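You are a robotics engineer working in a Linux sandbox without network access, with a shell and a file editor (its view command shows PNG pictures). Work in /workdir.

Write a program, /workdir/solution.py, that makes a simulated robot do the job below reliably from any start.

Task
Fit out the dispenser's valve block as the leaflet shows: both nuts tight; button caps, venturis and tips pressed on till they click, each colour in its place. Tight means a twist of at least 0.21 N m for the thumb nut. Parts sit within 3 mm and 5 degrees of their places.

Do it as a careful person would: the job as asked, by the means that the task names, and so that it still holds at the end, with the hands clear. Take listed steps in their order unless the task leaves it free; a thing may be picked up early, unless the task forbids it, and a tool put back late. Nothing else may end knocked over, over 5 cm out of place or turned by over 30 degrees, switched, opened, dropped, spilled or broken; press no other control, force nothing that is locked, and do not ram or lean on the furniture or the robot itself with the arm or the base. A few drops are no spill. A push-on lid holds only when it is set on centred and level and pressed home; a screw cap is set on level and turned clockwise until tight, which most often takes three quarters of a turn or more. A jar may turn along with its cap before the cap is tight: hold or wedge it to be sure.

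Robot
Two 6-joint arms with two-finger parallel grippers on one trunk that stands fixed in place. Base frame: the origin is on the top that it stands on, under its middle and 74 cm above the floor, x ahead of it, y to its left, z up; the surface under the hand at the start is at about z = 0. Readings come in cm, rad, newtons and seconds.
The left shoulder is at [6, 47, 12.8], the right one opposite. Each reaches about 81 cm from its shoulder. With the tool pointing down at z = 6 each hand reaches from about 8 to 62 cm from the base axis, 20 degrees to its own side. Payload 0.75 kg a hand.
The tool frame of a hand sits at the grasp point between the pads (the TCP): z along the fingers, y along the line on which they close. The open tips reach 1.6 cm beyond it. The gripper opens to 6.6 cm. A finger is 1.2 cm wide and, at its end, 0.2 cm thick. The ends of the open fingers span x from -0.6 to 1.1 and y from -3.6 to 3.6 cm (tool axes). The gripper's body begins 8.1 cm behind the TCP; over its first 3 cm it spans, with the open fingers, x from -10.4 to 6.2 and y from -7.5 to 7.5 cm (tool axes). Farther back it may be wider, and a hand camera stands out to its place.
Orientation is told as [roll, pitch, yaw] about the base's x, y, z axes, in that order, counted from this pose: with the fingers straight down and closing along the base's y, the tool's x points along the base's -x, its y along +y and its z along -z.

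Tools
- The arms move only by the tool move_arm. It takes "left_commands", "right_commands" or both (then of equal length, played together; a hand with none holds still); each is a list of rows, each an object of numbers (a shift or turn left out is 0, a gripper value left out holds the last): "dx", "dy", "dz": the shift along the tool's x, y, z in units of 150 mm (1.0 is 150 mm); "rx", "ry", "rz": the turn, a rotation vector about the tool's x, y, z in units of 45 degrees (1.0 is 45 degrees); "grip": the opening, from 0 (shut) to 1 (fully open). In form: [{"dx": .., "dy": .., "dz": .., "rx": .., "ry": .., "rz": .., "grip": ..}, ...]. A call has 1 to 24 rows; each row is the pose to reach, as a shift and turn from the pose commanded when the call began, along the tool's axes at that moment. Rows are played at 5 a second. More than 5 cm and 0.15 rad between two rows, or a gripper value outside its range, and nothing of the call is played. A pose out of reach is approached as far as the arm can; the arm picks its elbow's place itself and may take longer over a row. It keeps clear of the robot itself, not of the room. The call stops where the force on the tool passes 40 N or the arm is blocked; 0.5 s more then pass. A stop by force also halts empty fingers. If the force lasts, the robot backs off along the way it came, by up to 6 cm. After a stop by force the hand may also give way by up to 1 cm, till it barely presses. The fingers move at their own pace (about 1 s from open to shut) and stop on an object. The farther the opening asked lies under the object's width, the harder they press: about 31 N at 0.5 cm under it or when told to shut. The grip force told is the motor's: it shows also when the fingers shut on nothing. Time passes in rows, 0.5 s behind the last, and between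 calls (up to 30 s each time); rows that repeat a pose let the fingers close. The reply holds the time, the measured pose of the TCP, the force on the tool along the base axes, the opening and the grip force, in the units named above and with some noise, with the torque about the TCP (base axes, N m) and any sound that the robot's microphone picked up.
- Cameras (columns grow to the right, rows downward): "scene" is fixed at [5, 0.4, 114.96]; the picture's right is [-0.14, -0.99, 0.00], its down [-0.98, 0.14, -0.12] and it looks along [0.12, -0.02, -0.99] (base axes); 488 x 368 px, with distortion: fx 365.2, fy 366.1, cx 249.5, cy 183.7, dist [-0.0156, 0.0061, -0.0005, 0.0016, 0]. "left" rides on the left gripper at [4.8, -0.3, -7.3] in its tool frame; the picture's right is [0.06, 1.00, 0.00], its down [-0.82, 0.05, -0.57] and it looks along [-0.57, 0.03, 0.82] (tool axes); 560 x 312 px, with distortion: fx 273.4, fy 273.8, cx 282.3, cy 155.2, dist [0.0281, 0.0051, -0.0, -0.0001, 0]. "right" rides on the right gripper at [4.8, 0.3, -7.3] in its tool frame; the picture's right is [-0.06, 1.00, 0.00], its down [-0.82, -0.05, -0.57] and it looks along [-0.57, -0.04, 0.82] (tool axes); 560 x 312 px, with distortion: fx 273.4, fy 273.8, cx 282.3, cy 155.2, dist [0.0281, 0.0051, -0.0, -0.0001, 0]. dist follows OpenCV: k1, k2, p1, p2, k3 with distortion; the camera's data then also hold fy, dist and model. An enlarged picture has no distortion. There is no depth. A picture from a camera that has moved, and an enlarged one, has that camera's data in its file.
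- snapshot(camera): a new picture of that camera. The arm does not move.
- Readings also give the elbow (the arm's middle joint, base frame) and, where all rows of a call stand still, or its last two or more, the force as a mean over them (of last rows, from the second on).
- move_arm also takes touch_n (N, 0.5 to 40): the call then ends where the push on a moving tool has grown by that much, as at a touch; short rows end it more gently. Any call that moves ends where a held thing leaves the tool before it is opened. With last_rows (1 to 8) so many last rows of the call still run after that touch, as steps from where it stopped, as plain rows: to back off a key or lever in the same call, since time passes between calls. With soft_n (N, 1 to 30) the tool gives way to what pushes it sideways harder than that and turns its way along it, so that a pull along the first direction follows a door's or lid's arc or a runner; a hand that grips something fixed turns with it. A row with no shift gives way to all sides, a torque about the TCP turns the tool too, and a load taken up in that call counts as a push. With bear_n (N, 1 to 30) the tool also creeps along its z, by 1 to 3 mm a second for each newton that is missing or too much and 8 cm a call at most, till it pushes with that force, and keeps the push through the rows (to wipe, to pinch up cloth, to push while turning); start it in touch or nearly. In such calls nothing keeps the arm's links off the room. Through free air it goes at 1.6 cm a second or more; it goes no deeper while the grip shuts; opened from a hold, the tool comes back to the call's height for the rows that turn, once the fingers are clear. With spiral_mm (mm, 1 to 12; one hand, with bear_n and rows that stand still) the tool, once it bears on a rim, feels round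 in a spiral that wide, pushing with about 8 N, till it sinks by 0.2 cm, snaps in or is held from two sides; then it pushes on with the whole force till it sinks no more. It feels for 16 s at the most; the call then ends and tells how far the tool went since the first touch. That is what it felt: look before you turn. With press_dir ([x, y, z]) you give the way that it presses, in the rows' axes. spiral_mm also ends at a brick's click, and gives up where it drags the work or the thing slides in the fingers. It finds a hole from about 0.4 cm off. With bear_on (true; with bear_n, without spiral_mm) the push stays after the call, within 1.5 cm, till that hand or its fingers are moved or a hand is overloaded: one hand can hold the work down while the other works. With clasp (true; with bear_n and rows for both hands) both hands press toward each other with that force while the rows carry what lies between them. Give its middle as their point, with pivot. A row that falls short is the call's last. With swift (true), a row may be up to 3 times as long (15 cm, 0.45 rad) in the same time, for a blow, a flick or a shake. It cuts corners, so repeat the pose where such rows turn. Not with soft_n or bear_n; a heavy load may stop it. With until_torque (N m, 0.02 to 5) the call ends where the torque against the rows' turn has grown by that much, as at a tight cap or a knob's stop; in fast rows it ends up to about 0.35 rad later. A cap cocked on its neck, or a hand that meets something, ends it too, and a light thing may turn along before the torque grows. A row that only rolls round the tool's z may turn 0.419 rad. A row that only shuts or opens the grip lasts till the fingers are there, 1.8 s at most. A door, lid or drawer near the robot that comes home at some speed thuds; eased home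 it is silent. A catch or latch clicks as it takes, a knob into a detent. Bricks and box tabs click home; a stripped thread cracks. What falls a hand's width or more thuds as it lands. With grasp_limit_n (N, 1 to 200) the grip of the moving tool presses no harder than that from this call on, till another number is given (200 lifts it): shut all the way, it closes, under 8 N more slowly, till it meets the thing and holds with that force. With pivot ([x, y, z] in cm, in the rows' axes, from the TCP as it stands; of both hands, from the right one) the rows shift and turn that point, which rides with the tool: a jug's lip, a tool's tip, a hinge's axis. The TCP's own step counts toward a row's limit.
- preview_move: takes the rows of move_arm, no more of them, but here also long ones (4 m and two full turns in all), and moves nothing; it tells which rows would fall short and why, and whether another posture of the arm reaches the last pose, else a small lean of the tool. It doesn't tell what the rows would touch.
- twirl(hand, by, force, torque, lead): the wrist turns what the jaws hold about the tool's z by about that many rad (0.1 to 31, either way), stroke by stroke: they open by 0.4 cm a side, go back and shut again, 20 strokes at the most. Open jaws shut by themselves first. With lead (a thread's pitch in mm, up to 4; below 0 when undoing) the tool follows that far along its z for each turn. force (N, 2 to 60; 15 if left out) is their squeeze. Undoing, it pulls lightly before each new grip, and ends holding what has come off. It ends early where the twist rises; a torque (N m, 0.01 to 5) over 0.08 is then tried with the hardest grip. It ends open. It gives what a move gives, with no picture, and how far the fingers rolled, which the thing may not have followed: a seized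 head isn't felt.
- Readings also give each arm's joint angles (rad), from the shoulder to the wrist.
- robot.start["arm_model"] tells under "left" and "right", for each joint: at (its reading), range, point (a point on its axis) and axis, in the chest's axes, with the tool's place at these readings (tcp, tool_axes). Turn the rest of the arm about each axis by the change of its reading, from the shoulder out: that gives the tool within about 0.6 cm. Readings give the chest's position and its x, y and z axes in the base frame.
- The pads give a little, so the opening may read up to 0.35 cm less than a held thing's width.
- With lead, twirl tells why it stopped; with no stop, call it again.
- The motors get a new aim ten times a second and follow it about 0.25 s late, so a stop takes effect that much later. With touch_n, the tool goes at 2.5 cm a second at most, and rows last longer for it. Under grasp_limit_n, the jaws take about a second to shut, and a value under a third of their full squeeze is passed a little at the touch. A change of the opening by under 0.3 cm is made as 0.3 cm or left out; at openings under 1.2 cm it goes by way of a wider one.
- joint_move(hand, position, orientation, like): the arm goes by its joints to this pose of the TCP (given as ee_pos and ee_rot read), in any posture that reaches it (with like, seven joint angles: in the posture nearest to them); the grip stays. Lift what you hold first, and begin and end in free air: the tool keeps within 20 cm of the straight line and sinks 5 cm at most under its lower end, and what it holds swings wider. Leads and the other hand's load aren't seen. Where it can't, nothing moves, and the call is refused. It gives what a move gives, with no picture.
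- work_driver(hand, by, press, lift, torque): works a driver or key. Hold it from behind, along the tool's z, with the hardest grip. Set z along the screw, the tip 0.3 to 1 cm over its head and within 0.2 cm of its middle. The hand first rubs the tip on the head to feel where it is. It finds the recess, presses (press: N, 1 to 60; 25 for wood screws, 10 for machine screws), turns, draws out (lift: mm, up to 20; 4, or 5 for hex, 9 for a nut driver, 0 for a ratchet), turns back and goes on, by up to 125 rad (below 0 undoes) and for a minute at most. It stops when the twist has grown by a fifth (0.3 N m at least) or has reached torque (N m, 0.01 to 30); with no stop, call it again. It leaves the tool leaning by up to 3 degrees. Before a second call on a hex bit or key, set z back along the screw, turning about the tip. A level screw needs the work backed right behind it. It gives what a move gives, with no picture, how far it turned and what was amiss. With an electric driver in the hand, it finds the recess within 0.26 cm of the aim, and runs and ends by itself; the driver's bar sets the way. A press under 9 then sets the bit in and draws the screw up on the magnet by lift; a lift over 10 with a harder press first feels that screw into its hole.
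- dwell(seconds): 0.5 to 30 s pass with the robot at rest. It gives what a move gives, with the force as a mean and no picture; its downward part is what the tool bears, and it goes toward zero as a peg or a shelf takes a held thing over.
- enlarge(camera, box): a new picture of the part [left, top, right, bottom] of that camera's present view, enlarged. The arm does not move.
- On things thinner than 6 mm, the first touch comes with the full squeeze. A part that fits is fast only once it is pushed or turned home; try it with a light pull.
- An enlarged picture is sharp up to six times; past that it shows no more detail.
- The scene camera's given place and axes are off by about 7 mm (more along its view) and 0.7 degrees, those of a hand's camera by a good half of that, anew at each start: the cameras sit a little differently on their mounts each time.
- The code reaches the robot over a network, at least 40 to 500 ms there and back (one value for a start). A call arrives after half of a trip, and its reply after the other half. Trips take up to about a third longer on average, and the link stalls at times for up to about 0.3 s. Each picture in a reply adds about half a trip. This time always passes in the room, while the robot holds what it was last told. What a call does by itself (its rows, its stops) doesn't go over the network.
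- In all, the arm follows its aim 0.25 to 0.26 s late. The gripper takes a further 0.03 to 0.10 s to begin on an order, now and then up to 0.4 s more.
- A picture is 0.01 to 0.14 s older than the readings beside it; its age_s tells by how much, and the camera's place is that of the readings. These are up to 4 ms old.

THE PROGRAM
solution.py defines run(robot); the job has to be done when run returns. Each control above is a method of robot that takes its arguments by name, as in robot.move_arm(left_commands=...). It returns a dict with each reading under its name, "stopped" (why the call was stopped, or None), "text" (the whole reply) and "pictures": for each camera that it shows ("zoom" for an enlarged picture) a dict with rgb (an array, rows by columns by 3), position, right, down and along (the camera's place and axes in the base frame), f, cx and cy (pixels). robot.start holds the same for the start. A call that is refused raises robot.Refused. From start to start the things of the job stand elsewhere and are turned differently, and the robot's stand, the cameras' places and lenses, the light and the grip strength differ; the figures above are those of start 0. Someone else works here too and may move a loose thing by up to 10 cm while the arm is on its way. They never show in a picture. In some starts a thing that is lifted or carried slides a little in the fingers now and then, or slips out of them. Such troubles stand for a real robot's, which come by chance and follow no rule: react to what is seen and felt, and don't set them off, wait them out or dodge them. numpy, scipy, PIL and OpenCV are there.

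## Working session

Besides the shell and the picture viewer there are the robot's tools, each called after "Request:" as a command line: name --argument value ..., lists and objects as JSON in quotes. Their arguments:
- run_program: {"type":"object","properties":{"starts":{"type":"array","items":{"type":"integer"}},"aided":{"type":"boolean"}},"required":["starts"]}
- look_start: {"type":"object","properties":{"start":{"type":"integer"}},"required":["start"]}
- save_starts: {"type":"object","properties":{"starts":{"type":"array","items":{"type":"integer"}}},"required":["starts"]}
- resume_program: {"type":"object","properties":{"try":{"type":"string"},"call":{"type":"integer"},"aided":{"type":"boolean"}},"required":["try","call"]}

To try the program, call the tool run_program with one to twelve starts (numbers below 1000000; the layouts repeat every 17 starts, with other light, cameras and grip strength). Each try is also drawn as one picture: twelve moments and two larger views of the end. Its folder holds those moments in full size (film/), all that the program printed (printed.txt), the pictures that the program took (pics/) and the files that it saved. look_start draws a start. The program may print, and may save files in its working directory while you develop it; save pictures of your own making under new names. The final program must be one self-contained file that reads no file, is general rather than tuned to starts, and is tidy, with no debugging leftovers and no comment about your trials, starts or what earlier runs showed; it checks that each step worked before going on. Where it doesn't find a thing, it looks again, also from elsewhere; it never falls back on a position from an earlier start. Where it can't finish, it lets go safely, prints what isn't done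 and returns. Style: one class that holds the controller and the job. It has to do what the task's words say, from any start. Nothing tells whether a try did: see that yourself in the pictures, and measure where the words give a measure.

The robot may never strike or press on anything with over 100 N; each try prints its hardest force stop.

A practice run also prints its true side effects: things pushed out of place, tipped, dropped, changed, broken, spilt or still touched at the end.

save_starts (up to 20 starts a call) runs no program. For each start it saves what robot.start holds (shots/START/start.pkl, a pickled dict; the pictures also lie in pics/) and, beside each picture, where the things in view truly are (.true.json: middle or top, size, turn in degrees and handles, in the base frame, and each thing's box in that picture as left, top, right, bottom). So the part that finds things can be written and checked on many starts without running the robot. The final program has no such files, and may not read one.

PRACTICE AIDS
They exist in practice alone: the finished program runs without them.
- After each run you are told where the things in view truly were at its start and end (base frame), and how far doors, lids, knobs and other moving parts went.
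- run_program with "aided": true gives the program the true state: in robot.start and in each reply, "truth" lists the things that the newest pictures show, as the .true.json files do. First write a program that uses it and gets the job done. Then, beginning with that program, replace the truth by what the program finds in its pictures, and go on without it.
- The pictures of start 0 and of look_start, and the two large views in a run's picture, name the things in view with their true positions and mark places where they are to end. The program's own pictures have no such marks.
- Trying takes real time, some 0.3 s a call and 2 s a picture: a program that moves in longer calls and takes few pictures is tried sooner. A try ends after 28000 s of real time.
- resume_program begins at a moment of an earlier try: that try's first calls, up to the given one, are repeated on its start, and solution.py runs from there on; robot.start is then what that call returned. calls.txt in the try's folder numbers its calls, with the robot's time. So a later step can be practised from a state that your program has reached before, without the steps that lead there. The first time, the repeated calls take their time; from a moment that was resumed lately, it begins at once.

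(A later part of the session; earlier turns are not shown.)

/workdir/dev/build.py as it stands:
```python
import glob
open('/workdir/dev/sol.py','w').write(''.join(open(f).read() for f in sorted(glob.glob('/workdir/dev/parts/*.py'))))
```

Request:
run_program --starts '[128,129,130,131,132,133,134,135,136,137,138,139]' --aided true

```text
start 128: the program ran to its end; ended at 1641 s after 1008 calls; force stops 0; side effects: none; picture: runs/050_start128/film.png
truly, at the start (base frame, cm): inlet strainer middle [37.7, 8.2, 1.4], turned 124.0 degrees; inlet strainer middle [41.2, 12.8, 1.4], turned 120.0 degrees; inlet strainer middle [36.4, 37.8, 1.4], turned 165.0 degrees; inlet strainer middle [48.4, 12.8, 1.4], turned -5.0 degrees; retaining plate middle [45.3, -7.1, 1.8], turned -89.0 degrees; venturi middle [22.6, 39.5, 1.2], turned -149.0 degrees; metering tip middle [26.1, -40.8, 0.7], turned -82.0 degrees; button cap middle [21.9, -28.5, 0.9], turned -135.0 degrees; venturi middle [22.4, 15.6, 1.2], turned -39.0 degrees; metering tip middle [48.1, -35.5, 0.7], turned -56.0 degrees; venturi middle [19.2, 31.9, 1.2], turned 3.0 degrees; metering tip middle [21.8, -37.0, 0.7], turned -60.0 degrees; button cap middle [31.4, -44.7, 2.7], turned 111.0 degrees; venturi middle [25.2, 25.9, 1.2], turned 174.0 degrees; metering tip middle [37.6, -11.4, 0.8], turned 88.0 degrees; button cap middle [50.4, -43.2, 0.9], turned 15.0 degrees
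truly, at the end (base frame, cm): retaining plate middle [32.2, -6.5, 7.3], turned -90.0 degrees; venturi middle [27.2, -3.2, 6.9], turned 134.0 degrees; metering tip middle [23.9, 3.4, 5.7], turned 6.0 degrees; button cap middle [30.8, 3.4, 8.8], turned -150.0 degrees; venturi middle [27.2, -16.4, 6.9], turned -94.0 degrees; metering tip middle [23.9, -3.2, 5.6], turned -6.0 degrees; button cap middle [30.8, -3.2, 8.8], turned -97.0 degrees; venturi middle [27.2, -9.8, 6.9], turned 166.0 degrees; metering tip middle [23.9, -9.8, 5.6], turned -51.0 degrees; button cap middle [30.8, -9.8, 8.8], turned 52.0 degrees; venturi middle [27.2, 3.4, 6.9], turned 45.0 degrees; metering tip middle [23.9, -16.4, 5.6], turned 7.0 degrees; button cap middle [30.8, -16.4, 8.8], turned 30.0 degrees; thumb nut middle [32.1, 8.1, 8.4], turned 128.0 degrees; thumb nut middle [32.1, -21.1, 8.4], turned -174.0 degrees; tip board middle [37.1, -38.1, 0.9], turned -91.0 degrees
A venturi has left the fingers: looking for it.
The valve block is fitted out.

start 129: the program ran to its end; ended at 1651 s after 1010 calls; force stops 0; side effects: none; picture: runs/050_start129/film.png
truly, at the start (base frame, cm): inlet strainer middle [57.6, 24.2, 1.4], turned -158.0 degrees; inlet strainer middle [63.6, 16.6, 1.4], turned -41.0 degrees; inlet strainer middle [15.2, 12.8, 1.4], turned 160.0 degrees; retaining plate middle [44.3, -6.3, 1.8], turned -85.0 degrees; venturi middle [27.3, 44.1, 1.2], turned -17.0 degrees; metering tip middle [35.0, -24.1, 0.8], turned -86.0 degrees; button cap middle [49.5, -39.0, 0.9], turned 14.0 degrees; metering tip middle [48.8, -26.9, 0.7], turned -34.0 degrees; button cap middle [50.3, -47.1, 0.9], turned -125.0 degrees; venturi middle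 [51.4, 18.5, 1.2], turned 120.0 degrees; metering tip middle [49.9, -30.6, 0.8], turned -21.0 degrees; button cap middle [22.5, -25.3, 0.9], turned -63.0 degrees; venturi middle [57.1, 30.3, 1.2], turned 106.0 degrees; metering tip middle [26.5, -28.2, 0.7], turned -143.0 degrees; button cap middle [22.3, -31.8, 0.9], turned 5.0 degrees; thumb nut middle [23.0, -36.8, 0.8], turned 39.0 degrees
truly, at the end (base frame, cm): inlet strainer middle [33.5, 3.4, 5.5], turned -127.0 degrees; inlet strainer middle [33.5, -9.8, 5.5], turned -100.0 degrees; retaining plate middle [32.2, -6.4, 7.3], turned -90.0 degrees; venturi middle [27.2, -3.2, 6.9], turned 167.0 degrees; metering tip middle [23.9, 3.4, 5.6], turned 123.0 degrees; button cap middle [30.8, 3.4, 8.8], turned 104.0 degrees; venturi middle [27.2, -9.8, 6.9], turned 124.0 degrees; metering tip middle [23.9, -3.2, 5.6], turned -53.0 degrees; button cap middle [30.8, -3.2, 8.8], turned -68.0 degrees; venturi middle [27.2, -16.4, 6.9], turned -175.0 degrees; metering tip middle [23.9, -9.8, 5.6], turned -170.0 degrees; button cap middle [30.8, -9.8, 8.8], turned -167.0 degrees; venturi middle [27.2, 3.4, 6.9], turned 102.0 degrees; metering tip middle [23.9, -16.4, 5.6], turned 172.0 degrees; button cap middle [30.8, -16.4, 8.8], turned 49.0 degrees; thumb nut middle [32.1, -21.1, 8.4], turned -55.0 degrees
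The valve block is fitted out.

start 130: the program ran to its end; ended at 1509 s after 953 calls; force stops 0; side effects: none; picture: runs/050_start130/film.png
truly, at the start (base frame, cm): inlet strainer middle [49.2, 15.5, 1.4], turned 60.0 degrees; inlet strainer middle [50.7, 30.5, 1.4], turned 55.0 degrees; inlet strainer middle [51.0, 10.1, 1.4], turned 93.0 degrees; inlet strainer middle [37.4, 12.3, 1.4], turned -37.0 degrees; retaining plate middle [43.2, -9.4, 1.8], turned -89.0 degrees; venturi middle [18.4, 17.4, 1.2], turned 171.0 degrees; metering tip middle [36.6, -18.3, 0.7], turned 174.0 degrees; button cap middle [25.7, -47.6, 0.9], turned 28.0 degrees; venturi middle [20.9, 25.1, 1.2], turned 4.0 degrees; metering tip middle [25.5, -41.7, 0.7], turned 174.0 degrees; button cap middle [41.6, -50.8, 1.3], turned 177.0 degrees; venturi middle [28.9, 14.2, 1.2], turned 163.0 degrees; metering tip middle [26.4, -38.1, 0.8], turned -78.0 degrees; button cap middle [50.3, -7.3, 0.9], turned -98.0 degrees; venturi middle [44.1, 10.8, 1.2], turned 2.0 degrees; metering tip middle [46.9, -44.3, 0.7], turned 15.0 degrees
truly, at the end (base frame, cm): inlet strainer middle [33.5, -16.4, 5.5], turned -16.0 degrees; inlet strainer middle [33.5, 3.4, 5.5], turned 31.0 degrees; inlet strainer middle [33.5, -9.8, 5.5], turned 54.0 degrees; retaining plate middle [32.1, -6.5, 7.3], turned -90.0 degrees; venturi middle [27.2, -3.2, 6.9], turned 1.0 degrees; metering tip middle [23.9, 3.4, 5.6], turned -32.0 degrees; button cap middle [30.8, 3.4, 8.8], turned 27.0 degrees; venturi middle [27.2, 3.4, 6.9], turned -11.0 degrees; metering tip middle [23.9, -3.2, 5.6], turned 20.0 degrees; button cap middle [30.8, -3.2, 8.8], turned 66.0 degrees;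 venturi middle [27.2, -9.8, 6.9], turned 19.0 degrees; metering tip middle [23.8, -9.8, 5.7], turned -56.0 degrees; button cap middle [30.8, -9.8, 8.8], turned -174.0 degrees; venturi middle [27.2, -16.4, 6.9], turned 19.0 degrees; metering tip middle [23.9, -16.4, 5.6], turned -40.0 degrees; button cap middle [30.8, -16.4, 8.8], turned -36.0 degrees
The valve block is fitted out.

start 131: the program ran to its end; ended at 1714 s after 1026 calls; force stops 0; side effects: none; picture: runs/050_start131/film.png
truly, at the start (base frame, cm): inlet strainer middle [14.6, 20.2, 1.4], turned 18.0 degrees; inlet strainer middle [12.9, 12.4, 1.4], turned -65.0 degrees; inlet strainer middle [45.1, 40.1, 1.4], turned -128.0 degrees; inlet strainer middle [56.9, 30.3, 1.4], turned 39.0 degrees; retaining plate middle [44.5, -6.5, 1.8], turned -90.0 degrees; venturi middle [30.2, 43.3, 1.2], turned -178.0 degrees; metering tip middle [33.1, -26.3, 0.8], turned 14.0 degrees; button cap middle [49.2, -48.4, 0.9], turned -114.0 degrees; venturi middle [56.1, 20.0, 1.2], turned -18.0 degrees; metering tip middle [52.3, -34.7, 0.8], turned -150.0 degrees; button cap middle [35.7, -36.5, 2.7], turned -70.0 degrees; venturi middle [23.5, 34.1, 1.2], turned 163.0 degrees; metering tip middle [48.4, -35.9, 0.7], turned -34.0 degrees; button cap middle [41.1, -42.3, 2.7], turned 65.0 degrees; venturi middle [17.6, 30.5, 1.2], turned -93.0 degrees; metering tip middle [21.4, -46.0, 0.7], turned -71.0 degrees
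truly, at the end (base frame, cm): inlet strainer middle [33.5, 3.5, 5.5], turned -85.0 degrees; retaining plate middle [32.0, -6.6, 7.3], turned -90.0 degrees; venturi middle [27.2, -3.2, 6.9], turned 45.0 degrees; metering tip middle [23.9, 3.4, 5.6], turned 55.0 degrees; button cap middle [30.8, 3.4, 8.8], turned -54.0 degrees; venturi middle [27.2, -16.4, 6.9], turned -3.0 degrees; metering tip middle [23.9, -3.2, 5.6], turned 13.0 degrees; button cap middle [30.8, -3.2, 8.8], turned -8.0 degrees; venturi middle [27.2, 3.4, 6.9], turned 29.0 degrees; metering tip middle [23.9, -9.8, 5.6], turned 12.0 degrees; button cap middle [30.8, -9.8, 8.8], turned 21.0 degrees; venturi middle [27.2, -9.8, 6.9], turned 8.0 degrees; metering tip middle [23.9, -16.4, 5.6], turned -80.0 degrees; button cap middle [30.8, -16.4, 8.8], turned -167.0 degrees; thumb nut middle [32.1, -21.1, 8.4], turned 80.0 degrees; thumb nut middle [32.1, 8.1, 8.4], turned 95.0 degrees
The valve block is fitted out.

start 132: the program ran to its end; ended at 1915 s after 1034 calls; force stops 0; side effects: none; picture: runs/050_start132/film.png
truly, at the start (base frame, cm): inlet strainer middle [14.9, 25.4, 1.4], turned -45.0 degrees; inlet strainer middle [17.9, 6.2, 1.4], turned 57.0 degrees; inlet strainer middle [21.6, 13.4, 1.4], turned -177.0 degrees; inlet strainer middle [11.8, 34.5, 1.4], turned -115.0 degrees; retaining plate middle [43.0, -8.3, 1.8], turned -89.0 degrees; venturi middle [17.2, 16.5, 1.2], turned 81.0 degrees; metering tip middle [23.9, -51.2, 0.7], turned -45.0 degrees; button cap middle [21.7, -26.9, 0.9], turned 123.0 degrees; venturi middle [54.6, 22.7, 1.1], turned 84.0 degrees; metering tip middle [48.1, -47.5, 0.7], turned -29.0 degrees; button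 cap middle [28.5, -29.9, 2.7], turned -85.0 degrees; venturi middle [49.0, 12.4, 1.2], turned -27.0 degrees; metering tip middle [23.0, -47.5, 0.7], turned -169.0 degrees; button cap middle [32.7, -42.3, 2.7], turned -79.0 degrees; venturi middle [24.7, 24.6, 1.2], turned -55.0 degrees; metering tip middle [20.5, -21.7, 0.8], turned -120.0 degrees
truly, at the end (base frame, cm): retaining plate middle [32.1, -6.6, 7.3], turned -90.0 degrees; venturi middle [27.2, -9.8, 6.9], turned -114.0 degrees; metering tip middle [23.9, 3.4, 5.6], turned 41.0 degrees; button cap middle [30.8, 3.4, 8.8], turned 92.0 degrees; venturi middle [27.2, 3.4, 6.9], turned 40.0 degrees; metering tip middle [23.9, -3.2, 5.6], turned 41.0 degrees; button cap middle [30.8, -3.2, 8.8], turned -115.0 degrees; venturi middle [27.2, -16.4, 6.9], turned -70.0 degrees; metering tip middle [23.9, -9.8, 5.6], turned -33.0 degrees; button cap middle [30.8, -9.8, 8.8], turned -124.0 degrees; venturi middle [27.2, -3.2, 6.9], turned 24.0 degrees; metering tip middle [23.9, -16.4, 5.6], turned -11.0 degrees; button cap middle [30.8, -16.4, 8.8], turned -128.0 degrees; thumb nut middle [32.1, -21.1, 8.4], turned -144.0 degrees; thumb nut middle [32.1, 8.1, 8.4], turned -174.0 degrees; tip board middle [35.3, -37.1, 0.9], turned -93.0 degrees
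The valve block is fitted out.

start 133: the program ran to its end; ended at 1675 s after 991 calls; force stops 0; side effects: none; picture: runs/050_start133/film.png
truly, at the start (base frame, cm): inlet strainer middle [33.9, 41.4, 1.4], turned 115.0 degrees; inlet strainer middle [55.2, 22.7, 1.4], turned 156.0 degrees; inlet strainer middle [40.5, 13.3, 1.4], turned -131.0 degrees; inlet strainer middle [47.7, 36.7, 1.4], turned -41.0 degrees; retaining plate middle [42.7, -8.8, 1.8], turned -90.0 degrees; venturi middle [18.4, 19.5, 1.2], turned 26.0 degrees; metering tip middle [51.6, -32.1, 0.7], turned -30.0 degrees; button cap middle [34.1, -40.7, 2.7], turned 4.0 degrees; venturi middle [52.5, 28.5, 1.2], turned -56.0 degrees; metering tip middle [22.6, -27.5, 0.7], turned -103.0 degrees; button cap middle [39.4, -52.2, 0.9], turned -149.0 degrees; venturi middle [16.4, 37.5, 1.2], turned 111.0 degrees; metering tip middle [35.7, -51.7, 0.8], turned 25.0 degrees; button cap middle [49.5, -37.8, 0.9], turned 126.0 degrees; venturi middle [47.7, 21.1, 1.2], turned -101.0 degrees; button cap middle [27.4, -32.3, 0.9], turned 41.0 degrees
truly, at the end (base frame, cm): inlet strainer middle [33.5, -16.4, 5.5], turned 53.0 degrees; inlet strainer middle [33.5, -3.2, 5.5], turned 52.0 degrees; inlet strainer middle [33.5, 3.4, 5.5], turned -86.0 degrees; inlet strainer middle [33.5, -9.8, 5.5], turned -176.0 degrees; retaining plate middle [32.2, -6.6, 7.3], turned -90.0 degrees; venturi middle [27.2, -3.2, 6.9], turned -11.0 degrees; metering tip middle [23.9, 3.4, 5.6], turned 84.0 degrees; button cap middle [30.8, 3.4, 8.8], turned 109.0 degrees; venturi middle [27.2, 3.4, 6.9], turned -10.0 degrees; metering tip middle [23.9, -3.2, 5.6], turned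 60.0 degrees; button cap middle [30.8, -3.2, 8.8], turned 165.0 degrees; venturi middle [27.2, -16.4, 6.9], turned 32.0 degrees; metering tip middle [23.9, -9.8, 5.6], turned -95.0 degrees; button cap middle [30.8, -9.8, 8.8], turned -173.0 degrees; venturi middle [27.2, -9.8, 6.9], turned -163.0 degrees; metering tip middle [23.9, -16.4, 5.6], turned -49.0 degrees
The valve block is fitted out.

start 134: the program ran to its end; ended at 1703 s after 1003 calls; force stops 0; side effects: none; picture: runs/050_start134/film.png
truly, at the start (base frame, cm): inlet strainer middle [46.2, 31.0, 1.4], turned -72.0 degrees; inlet strainer middle [41.5, 48.6, 1.4], turned -16.0 degrees; inlet strainer middle [29.9, 47.7, 1.4], turned -11.0 degrees; retaining plate middle [43.3, -0.3, 1.8], turned -83.0 degrees; venturi middle [36.1, 42.4, 1.2], turned -174.0 degrees; metering tip middle [42.5, -49.3, 0.7], turned 3.0 degrees; button cap middle [25.6, -21.0, 0.9], turned -112.0 degrees; venturi middle [15.1, 24.4, 1.2], turned 31.0 degrees; metering tip middle [26.2, -31.8, 0.7], turned -125.0 degrees; button cap middle [37.3, -10.5, 0.9], turned 95.0 degrees; venturi middle [19.9, 16.9, 1.2], turned 83.0 degrees; metering tip middle [48.0, -22.4, 0.7], turned -137.0 degrees; button cap middle [40.0, -32.8, 2.7], turned -87.0 degrees; venturi middle [51.4, 33.4, 1.2], turned -82.0 degrees; metering tip middle [50.2, -28.7, 0.8], turned 51.0 degrees; button cap middle [32.3, -31.3, 2.7], turned -68.0 degrees
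truly, at the end (base frame, cm): inlet strainer middle [33.5, 8.4, 5.5], turned 29.0 degrees; retaining plate middle [32.1, -1.5, 7.3], turned -90.0 degrees; venturi middle [27.2, -4.8, 6.9], turned 11.0 degrees; metering tip middle [23.9, 8.4, 5.6], turned -92.0 degrees; button cap middle [30.8, 8.4, 8.8], turned -82.0 degrees; venturi middle [27.2, 8.4, 6.9], turned -18.0 degrees; metering tip middle [23.9, 1.8, 5.7], turned -7.0 degrees; button cap middle [30.8, 1.8, 8.8], turned 167.0 degrees; venturi middle [27.2, 1.8, 6.9], turned 49.0 degrees; metering tip middle [23.9, -4.8, 5.6], turned -6.0 degrees; button cap middle [30.8, -4.8, 8.8], turned -116.0 degrees; venturi middle [27.2, -11.4, 6.9], turned 105.0 degrees; metering tip middle [23.9, -11.4, 5.6], turned -38.0 degrees; button cap middle [30.8, -11.4, 8.8], turned -111.0 degrees; thumb nut middle [32.1, 13.1, 8.4], turned -53.0 degrees; thumb nut middle [32.1, -16.1, 8.4], turned 82.0 degrees
The valve block is fitted out.

start 135: the program ran to its end; ended at 1641 s after 1009 calls; force stops 0; side effects: none; picture: runs/050_start135/film.png
truly, at the start (base frame, cm): inlet strainer middle [35.9, 23.1, 1.4], turned 10.0 degrees; inlet strainer middle [19.2, 42.1, 1.4], turned -32.0 degrees; inlet strainer middle [22.5, 24.4, 1.4], turned -108.0 degrees; retaining plate middle [44.5, 3.5, 1.8], turned -90.0 degrees; venturi middle [53.1, 46.3, 1.2], turned 106.0 degrees; metering tip middle [36.1, -41.3, 0.8], turned 112.0 degrees; button cap middle [45.6, -39.8, 0.9], turned 105.0 degrees; venturi middle [13.9, 25.0, 1.2], turned 96.0 degrees; metering tip middle [38.5, -11.1, 0.8], turned -34.0 degrees; button cap middle [22.7, -26.8, 0.9], turned -69.0 degrees; venturi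 middle [30.3, 50.1, 1.2], turned 119.0 degrees; metering tip middle [51.1, -31.2, 0.8], turned -22.0 degrees; button cap middle [24.3, -35.6, 0.9], turned -152.0 degrees; metering tip middle [39.8, -15.9, 0.8], turned -5.0 degrees; button cap middle [48.5, -24.6, 0.9], turned 3.0 degrees; thumb nut middle [39.8, -6.4, 0.8], turned 152.0 degrees
truly, at the end (base frame, cm): inlet strainer middle [33.5, -6.4, 5.5], turned 100.0 degrees; retaining plate middle [32.1, 3.5, 7.3], turned -90.0 degrees; venturi middle [27.2, 0.2, 6.9], turned 16.0 degrees; metering tip middle [23.9, 13.4, 5.6], turned -162.0 degrees; button cap middle [30.8, 13.4, 8.8], turned 90.0 degrees; venturi middle [27.2, -6.4, 6.9], turned 41.0 degrees; metering tip middle [23.9, 6.8, 5.6], turned 51.0 degrees; button cap middle [30.8, 6.8, 8.8], turned 127.0 degrees; venturi middle [27.2, 13.4, 6.9], turned 90.0 degrees; metering tip middle [23.9, 0.2, 5.6], turned -91.0 degrees; button cap middle [30.8, 0.2, 8.8], turned -107.0 degrees; venturi middle [27.2, 6.8, 6.9], turned -45.0 degrees; metering tip middle [23.9, -6.4, 5.7], turned -9.0 degrees; button cap middle [30.8, -6.4, 8.8], turned 93.0 degrees; thumb nut middle [32.1, -11.1, 8.4], turned -179.0 degrees; thumb nut middle [32.1, 18.1, 8.4], turned -175.0 degrees
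The valve block is fitted out.

start 136: the program ran to its end; ended at 1804 s after 1058 calls; force stops 0; side effects: none; picture: runs/050_start136/film.png
truly, at the start (base frame, cm): inlet strainer middle [12.5, 28.2, 1.4], turned -7.0 degrees; inlet strainer middle [18.3, 11.8, 1.4], turned -115.0 degrees; inlet strainer middle [23.0, 33.2, 1.4], turned 42.0 degrees; retaining plate middle [45.8, -5.1, 1.8], turned -91.0 degrees; venturi middle [38.1, 40.4, 1.2], turned 161.0 degrees; metering tip middle [25.0, -54.0, 0.8], turned -155.0 degrees; button cap middle [29.2, -43.4, 2.7], turned 95.0 degrees; venturi middle [35.3, 13.9, 1.2], turned 70.0 degrees; metering tip middle [39.7, -25.1, 0.8], turned -40.0 degrees; button cap middle [33.6, -27.2, 1.3], turned 36.0 degrees; venturi middle [52.6, 19.2, 1.2], turned -79.0 degrees; button cap middle [29.2, -52.3, 0.9], turned 156.0 degrees; venturi middle [60.8, 25.3, 1.2], turned 62.0 degrees; metering tip middle [26.3, -46.9, 0.8], turned -122.0 degrees; button cap middle [53.0, -36.2, 0.9], turned 149.0 degrees; thumb nut middle [37.3, -14.7, 0.8], turned 74.0 degrees
truly, at the end (base frame, cm): retaining plate middle [32.1, -6.5, 7.3], turned -90.0 degrees; venturi middle [27.2, -3.2, 6.9], turned -14.0 degrees; metering tip middle [23.9, 3.4, 5.6], turned -136.0 degrees; button cap middle [30.8, 3.4, 8.8], turned 110.0 degrees; venturi middle [27.2, -16.4, 6.9], turned 23.0 degrees; metering tip middle [23.9, -3.2, 5.6], turned 15.0 degrees; button cap middle [30.8, -3.2, 8.8], turned 21.0 degrees; venturi middle [27.2, 3.4, 6.9], turned 162.0 degrees; metering tip middle [23.9, -9.8, 5.6], turned -108.0 degrees; button cap middle [30.8, -9.8, 8.8], turned 156.0 degrees; venturi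 middle [27.2, -9.8, 6.9], turned 78.0 degrees; metering tip middle [23.9, -16.4, 5.7], turned 134.0 degrees; button cap middle [30.8, -16.4, 8.8], turned 90.0 degrees; thumb nut middle [32.1, 8.1, 8.4], turned -40.0 degrees; thumb nut middle [32.1, -21.1, 8.4], turned 94.0 degrees; tip board middle [36.5, -39.1, 0.9], turned -90.0 degrees
A plate has left the fingers: looking for it.
The valve block is fitted out.

start 137: the program ran to its end; ended at 1891 s after 962 calls; force stops 0; side effects: none; picture: runs/050_start137/film.png
truly, at the start (base frame, cm): inlet strainer middle [35.1, 23.9, 1.4], turned -174.0 degrees; inlet strainer middle [49.9, 41.0, 1.4], turned -21.0 degrees; inlet strainer middle [45.1, 45.8, 1.4], turned 54.0 degrees; retaining plate middle [43.3, 3.8, 1.8], turned -85.0 degrees; venturi middle [24.7, 27.6, 1.2], turned -47.0 degrees; metering tip middle [22.2, -33.9, 0.8], turned -151.0 degrees; button cap middle [47.4, -38.3, 0.9], turned -60.0 degrees; venturi middle [21.2, 48.5, 1.2], turned 100.0 degrees; metering tip middle [52.3, -25.2, 0.8], turned 11.0 degrees; button cap middle [43.6, -26.9, 2.7], turned -105.0 degrees; venturi middle [49.5, 50.8, 1.2], turned 84.0 degrees; metering tip middle [35.4, -46.5, 0.8], turned -96.0 degrees; button cap middle [28.1, -41.5, 0.9], turned -107.0 degrees; venturi middle [48.5, 28.9, 1.2], turned -41.0 degrees; metering tip middle [32.2, -45.3, 0.7], turned 13.0 degrees; button cap middle [43.3, -16.8, 0.9], turned 113.0 degrees
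truly, at the end (base frame, cm): inlet strainer middle [33.5, 0.2, 5.5], turned -158.0 degrees; inlet strainer middle [33.5, 13.4, 5.5], turned 99.0 degrees; retaining plate middle [32.0, 3.6, 7.3], turned -90.0 degrees; venturi middle [27.2, 13.4, 6.9], turned -34.0 degrees; metering tip middle [23.9, 13.4, 5.6], turned -24.0 degrees; button cap middle [30.8, 13.4, 8.8], turned -45.0 degrees; venturi middle [27.2, -6.4, 6.9], turned 52.0 degrees; metering tip middle [23.9, 6.8, 5.6], turned -103.0 degrees; button cap middle [30.8, 6.8, 8.8], turned -130.0 degrees; venturi middle [27.2, 0.2, 6.9], turned 134.0 degrees; metering tip middle [23.9, 0.2, 5.6], turned -6.0 degrees; button cap middle [30.8, 0.2, 8.8], turned 164.0 degrees; venturi middle [27.2, 6.8, 6.9], turned -4.0 degrees; metering tip middle [23.9, -6.4, 5.6], turned 12.0 degrees; button cap middle [30.8, -6.4, 8.8], turned 127.0 degrees; thumb nut middle [32.1, -11.1, 8.4], turned 81.0 degrees
The valve block is fitted out.

start 138: the program ran to its end; ended at 1624 s after 981 calls; force stops 0; side effects: none; picture: runs/050_start138/film.png
truly, at the start (base frame, cm): inlet strainer middle [20.0, 24.1, 1.4], turned 80.0 degrees; inlet strainer middle [16.8, 32.8, 1.4], turned -110.0 degrees; inlet strainer middle [25.8, 43.6, 1.4], turned 122.0 degrees; inlet strainer middle [38.0, 17.8, 1.4], turned 5.0 degrees; retaining plate middle [44.5, 3.5, 1.8], turned -90.0 degrees; venturi middle [50.7, 19.5, 1.2], turned -149.0 degrees; metering tip middle [49.2, -32.8, 0.7], turned 30.0 degrees; button cap middle [36.9, -15.9, 0.9], turned -108.0 degrees; venturi middle [27.4, 35.7, 1.2], turned 170.0 degrees; metering tip middle [25.0, -36.1, 0.7], turned -72.0 degrees; button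 cap middle [36.6, -46.5, 0.9], turned 38.0 degrees; metering tip middle [53.3, -23.7, 0.7], turned -22.0 degrees; button cap middle [49.0, -22.4, 0.9], turned -132.0 degrees; venturi middle [59.9, 31.7, 1.2], turned 43.0 degrees; metering tip middle [49.6, -9.7, 0.7], turned -15.0 degrees; button cap middle [41.9, -41.7, 0.9], turned -144.0 degrees
truly, at the end (base frame, cm): inlet strainer middle [33.5, -6.4, 5.5], turned 156.0 degrees; retaining plate middle [32.0, 3.6, 7.3], turned -90.0 degrees; venturi middle [27.2, -6.4, 6.9], turned -116.0 degrees; metering tip middle [23.9, 13.4, 5.6], turned -84.0 degrees; button cap middle [30.8, 13.4, 8.8], turned -93.0 degrees; venturi middle [27.2, 0.2, 6.9], turned -45.0 degrees; metering tip middle [23.9, 6.8, 5.6], turned -53.0 degrees; button cap middle [30.8, 6.8, 8.8], turned 8.0 degrees; venturi middle [27.2, 13.4, 6.9], turned 146.0 degrees; metering tip middle [23.9, 0.2, 5.6], turned -45.0 degrees; button cap middle [30.8, 0.2, 8.8], turned -142.0 degrees; venturi middle [27.2, 6.8, 6.9], turned 119.0 degrees; metering tip middle [23.9, -6.4, 5.6], turned -56.0 degrees; button cap middle [30.8, -6.4, 8.8], turned -114.0 degrees; thumb nut middle [32.1, 18.1, 8.4], turned -131.0 degrees; thumb nut middle [32.1, -11.1, 8.4], turned 141.0 degrees
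A plate has left the fingers: looking for it.
The valve block is fitted out.

start 139: the program ran to its end; ended at 1577 s after 959 calls; force stops 0; side effects: none; picture: runs/050_start139/film.png
truly, at the start (base frame, cm): inlet strainer middle [28.3, 46.0, 1.4], turned -28.0 degrees; inlet strainer middle [45.2, 32.4, 1.4], turned -33.0 degrees; inlet strainer middle [33.6, 13.2, 1.4], turned -168.0 degrees; inlet strainer middle [23.3, 17.7, 1.4], turned 47.0 degrees; retaining plate middle [44.5, -6.5, 1.8], turned -90.0 degrees; venturi middle [45.5, 45.2, 1.2], turned -110.0 degrees; button cap middle [26.4, -44.2, 0.9], turned -78.0 degrees; venturi middle [55.1, 22.4, 1.2], turned 40.0 degrees; metering tip middle [37.7, -7.6, 0.7], turned -140.0 degrees; button cap middle [40.8, -54.6, 0.9], turned -90.0 degrees; venturi middle [16.1, 28.1, 1.2], turned 120.0 degrees; metering tip middle [35.9, -53.0, 0.8], turned -78.0 degrees; venturi middle [15.0, 36.2, 1.2], turned -156.0 degrees; metering tip middle [24.5, -27.9, 0.7], turned -71.0 degrees; button cap middle [48.2, -49.1, 0.9], turned -178.0 degrees; thumb nut middle [32.9, -30.5, 2.6], turned 85.0 degrees
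truly, at the end (base frame, cm): inlet strainer middle [33.5, -16.4, 5.5], turned 148.0 degrees; retaining plate middle [32.2, -6.5, 7.3], turned -90.0 degrees; venturi middle [27.2, -9.8, 6.9], turned 45.0 degrees; metering tip middle [23.9, 3.4, 5.6], turned -31.0 degrees; button cap middle [30.8, 3.4, 8.8], turned -107.0 degrees; venturi middle [27.2, -3.2, 6.9], turned 101.0 degrees; metering tip middle [23.9, -3.2, 5.6], turned -11.0 degrees; button cap middle [30.8, -3.2, 8.8], turned -30.0 degrees; venturi middle [27.2, 3.4, 6.9], turned 41.0 degrees; metering tip middle [23.9, -9.8, 5.7], turned -9.0 degrees; button cap middle [30.8, -9.8, 8.8], turned 21.0 degrees; venturi middle [27.2, -16.4, 6.9], turned -101.0 degrees; metering tip middle [23.9, -16.4, 5.6], turned -162.0 degrees; button cap middle [30.8, -16.4, 8.8], turned -73.0 degrees; thumb nut middle [32.1, -21.1, 8.4], turned 168.0 degrees; thumb nut middle [32.1, 8.1, 8.4], turned -85.0 degrees
The valve block is fitted out.
```

```bash
cd /workdir && python dev/build.py; wc -l dev/sol.py; ls runs | tail -30; python dev/brief.py '050_*' | tail -120
```

```text
2037 dev/sol.py
047_start110
047_start111
047_start112
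047_start113
047_start114
047_start115
049_start116
049_start117
049_start118
049_start119
049_start120
049_start121
049_start122
049_start123
049_start124
049_start125
049_start126
049_start127
050_start128
050_start129
050_start130
050_start131
050_start132
050_start133
050_start134
050_start135
050_start136
050_start137
050_start138
050_start139
== 050_start128
152 strainer/pale take loose [0.95] [-0.02 0. 0. ] w 3.6 0.2 [1.9, -0.8, -0.3]
155  revise - ['strainer/pale[48.2 13.2 1.4]^:0.87'] + []
155  identify False strainer/pale[48.2 13.2 1.4]^:0.87 [0. 0. 0.] [0.24]
155 strainer/pale LOOK FOR strainer/pale[48.2 13.2 1.4]^:0.87 [48.17 13.21 1.35] 4
155  SURVEY () {'place': array([48.17, 13.21, 1.35]), 'radius': 15}
167 strainer/pale LOOK end True
583  revise - ['venturi/black[18.8 32.5 1.1]L180:0.79'] + ['venturi/black[18.8 32.6 1.1]L180:0.73']
733 venturi/black TEXT move_arm stopped in row 6 (left hand): the held thing left the tool; the commanded pose is now the measured one stopped in row 6 (left hand): the held thing left the
733 venturi/black NOTE travel failed left [14.38 -9.78 4.51] [14.99 8.43 13.09]
733 venturi/black put held False [0.93] [ 0.01 19.95 -1.66]
733 venturi/black LOOK FOR venturi/black[14. 10. 1.1]L45:0.75 [14.99 8.43 13.09] 4
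733  SURVEY () {'place': array([14.99, 8.43, 13.09]), 'radius': 15}
744 venturi/black LOOK end True
1008  END real 926 [ done 19 {'take': 34, 'put': 14, 'exam': 22, 'stir': 7}
== 050_start129
613  identify False venturi/black[44.6 22.6 1.1]L-90:0.56 [0. 0. 0.] [0.49, 0.4]
1010  END real 930 [ done 19 {'take': 33, 'put': 14, 'exam': 19, 'stir': 7}
== 050_start130
122  surveyed 2 True 20
953  END real 877 [ done 19 {'take': 34, 'put': 15, 'exam': 19}
== 050_start131
118  surveyed 2 True 20
487  identify False venturi/black[ 36.8 -18.6 1.1]L-75:0.59 [0. 0. 0.] [0.59, 0.5, 0.4]
858  revise - ['tip/pink[ 21.5 -45.9 0.8]L-165:0.89'] + []
858  identify False tip/pink[ 21.5 -45.9 0.8]L-165:0.89 [0. 0. 0.] [0.12]
858 tip/pink LOOK FOR tip/pink[ 21.5 -45.9 0.8]L-165:0.89 [ 21.55 -45.94 0.75] 1
858  SURVEY () {'place': array([ 21.55, -45.94, 0.75]), 'radius': 15}
864 tip/pink LOOK end True
969  identify False strainer/pale[ 26.8 -32.1 1.3]^:0.66 [0. 0. 0.] [0.22, 0.1]
1026  END real 978 [ done 19 {'take': 34, 'put': 15, 'exam': 20, 'stir': 4}
== 050_start132
494  identify False venturi/black[ 26.4 -25.6 1.1]L120:0.55 [0. 0. 0.] [0.6, 0.5, 0.4]
560  revise - ['cap/green[ 28.5 -27.7 0.9]^:0.69'] + []
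879  identify False venturi/black[ 26.6 -26.2 1.1]L105:0.57 [0. 0. 0.] [0.51, 0.4]
1034  END real 1015 done 19 {'take': 32, 'put': 13, 'exam': 19, 'stir': 5}
== 050_start133
163  revise - ['strainer/pale[47.2 36.9 1.4]^:0.88'] + []
163  identify False strainer/pale[47.2 36.9 1.4]^:0.88 [0. 0. 0.] [0.05]
163 strainer/pale LOOK FOR strainer/pale[47.2 36.9 1.4]^:0.88 [47.19 36.93 1.35] 4
163  SURVEY () {'place': array([47.19, 36.93, 1.35]), 'radius': 15}
169 strainer/pale LOOK end True
491  revise - ['strainer/pale[ 23.2 -32.5 1.3]^:0.68'] + []
655 venturi/black TEXT move_arm None left hand out of reach, approached as far as the arm can: row 8 (row 8: the arm would meet the robot's body; short by 0.4 cm and 0.0 rad)
655 venturi/black NOTE travel failed left [16.58 37.8 4.07] [16.74 37.63 9.43]
655 venturi/black take loose [] [0. 0. 0.] w 3.0 0.0 [0.6, 0.3, 1.3]
743 venturi/black in hand [0.63, 0.63, 0.35, 0.46, 0.38, 0.4, 0.35, 0.41, 0.37, 0.51] [-0.02 0.06 -0.01] [ 0.04 -0.43 -0.02] w 2.14
746 venturi/black in hand [0.65, 0.65, 0.36, 0.49, 0.35, 0.4, 0.35, 0.42, 0.32, 0.49] [-0. 0. -0.] [ 0.01 -0.21 -0. ] w 2.14
991  END real 932 [ done 19 {'take': 34, 'put': 14, 'exam': 20, 'stir': 3}
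== 050_start134
748  revise - ['venturi/black[35.8 42.3 1.1]L0:0.67'] + ['venturi/black[35.3 42.4 1.1]L15:0.75']
748 venturi/black LOOK FOR venturi/black[35.8 42.3 1.1]L0:0.67 [35.53 42.36 1.14] 4
748 venturi/black LOOK end True
817 venturi/black on seat 0.59 196 -0.36
1003  END real 941 [ done 19 {'take': 36, 'put': 17, 'exam': 19, 'stir': 3}
== 050_start135
615 venturi/black take loose [0.56] [0. 0. 0.] w 3.56 0.1 [0.9, 0.6, -0.4]
694 venturi/black in hand [0.68, 0.68, 0.52, 0.51, 0.36, 0.4, 0.33, 0.43, 0.37, 0.41] [-0. -0. -0.] [-0.01 -0.08 -0. ] w 2.16
1009  END real 923 [ done 19 {'take': 36, 'put': 16, 'exam': 20, 'stir': 5}
== 050_start136
233 plate/slate TEXT move_arm stopped in row 5 (right hand): the held thing left the tool; the commanded pose is now the measured one stopped in row 5 (right hand): the held thing left t
233 plate/slate NOTE travel failed right [32.93 -6.49 10.97] [39.93 -4.81 13.07]
233 plate/slate LOOK FOR plate/slate[46.6 -5.3 1.7]^:1.00 [39.93 -4.81 13.07] 1
233  SURVEY () {'place': array([39.93, -4.81, 13.07]), 'radius': 15}
245 plate/slate LOOK end True
500 cap/green take loose [0.98] [-0.04 -0.05 0. ] w 3.88 0.1 [0.5, -0.4, -1.9]
992 tip/orange take loose [0.1] [0. 0. 0.] w 2.86 0.1 [1.0, -0.4, 0.5]
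995  revise - ['tip/orange[16.6 13.4 0.8]L44:0.84'] + ['tip/orange[17.3 6. 0.8]L60:0.82']
995  identify False tip/orange[16.6 13.4 0.8]L44:0.84 [0. 0. 0.] [0.21]
995 tip/orange LOOK FOR tip/orange[16.6 13.4 0.8]L44:0.84 [16.63 13.44 0.75] 1
995 tip/orange LOOK end True
1058  END real 995 [ done 19 {'take': 38, 'put': 16, 'exam': 23, 'stir': 2}
== 050_start137
545 cap/green take loose [0.76] [0.04 0.01 0. ] w 3.89 0.1 [0.1, 0.3, -1.0]
548  revise - ['cap/green[ 43.3 -26.6 2.7]^:0.75'] + []
548  identify False cap/green[ 43.3 -26.6 2.7]^:0.75 [0. 0. 0.] [0.27]
548 cap/green LOOK FOR cap/green[ 43.3 -26.6 2.7]^:0.75 [ 43.3 -26.59 2.68] 1
548  SURVEY () {'place': array([ 43.3 , -26.59, 2.68]), 'radius': 15}
554 cap/green LOOK end True
698 venturi/black in hand [0.63, 0.89] [-0.16 -0.02 0.48] [0.08 0.34 0.06] w 2.16
725 venturi/black let go [-1.6, 2.8, 24.4] [26.77 0.48 4.16] [-0.14 0.22 57. ]
962  END real 1006 done 19 {'take': 31, 'put': 11, 'exam': 21, 'stir': 3}
== 050_start138
225  revise - ['nut/black[37.5 5.4 0.8]^:0.68'] + []
230 plate/slate TEXT move_arm stopped in row 4 (left hand): the held thing left the tool; the commanded pose is now the measured one stopped in row 4 (left hand): the held thing left the
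230 plate/slate LOOK FOR plate/slate[44.5 3.4 1.8]^:1.00 [44.29 3.4 5.04] 1
230  SURVEY () {'place': array([44.29, 3.4 , 5.04]), 'radius': 15}
240 plate/slate LOOK end True
352  identify False strainer/pale[41.3 5.7 1.3]^:0.67 [0. 0. 0.] [0.29, 0.2, 0.1]
880 tip/purple on seat 0.56 101 -0.11
981  END real 932 [ done 19 {'take': 33, 'put': 13, 'exam': 20, 'stir': 2}
== 050_start139
164 strainer/pale take loose [0.07] [0. 0. 0.] w 3.59 0.0 [0.2, 0.3, -0.4]
167  revise - ['strainer/pale[28.2 46.3 1.4]^:0.86'] + []
167  identify False strainer/pale[28.2 46.3 1.4]^:0.86 [0. 0. 0.] [0.15, 0.1]
167 strainer/pale LOOK FOR strainer/pale[28.2 46.3 1.4]^:0.86 [28.24 46.33 1.35] 4
167  SURVEY () {'place': array([28.24, 46.33, 1.35]), 'radius': 15}
173 strainer/pale LOOK end True
210  identify False venturi/black[35.1 11.2 1.1]L-60:0.51 [0. 0. 0.] [0.58, 0.5, 0.4]
274  revise - ['nut/black[ 33.6 -30.2 2.6]^:0.77'] + ['nut/black[ 32.8 -28.9 0.8]^:0.74']
945 tip/orange in hand [0.68, 0.66, 0.53, 0.47, 0.5, 0.36, 0.33, 0.54, 0.53, 0.5] [-0.02 -0. -0.01] [ 0.14 -0.62 -0.04] w 1.38
959  END real 882 [ done 19 {'take': 33, 'put': 13, 'exam': 21, 'stir': 3}
```

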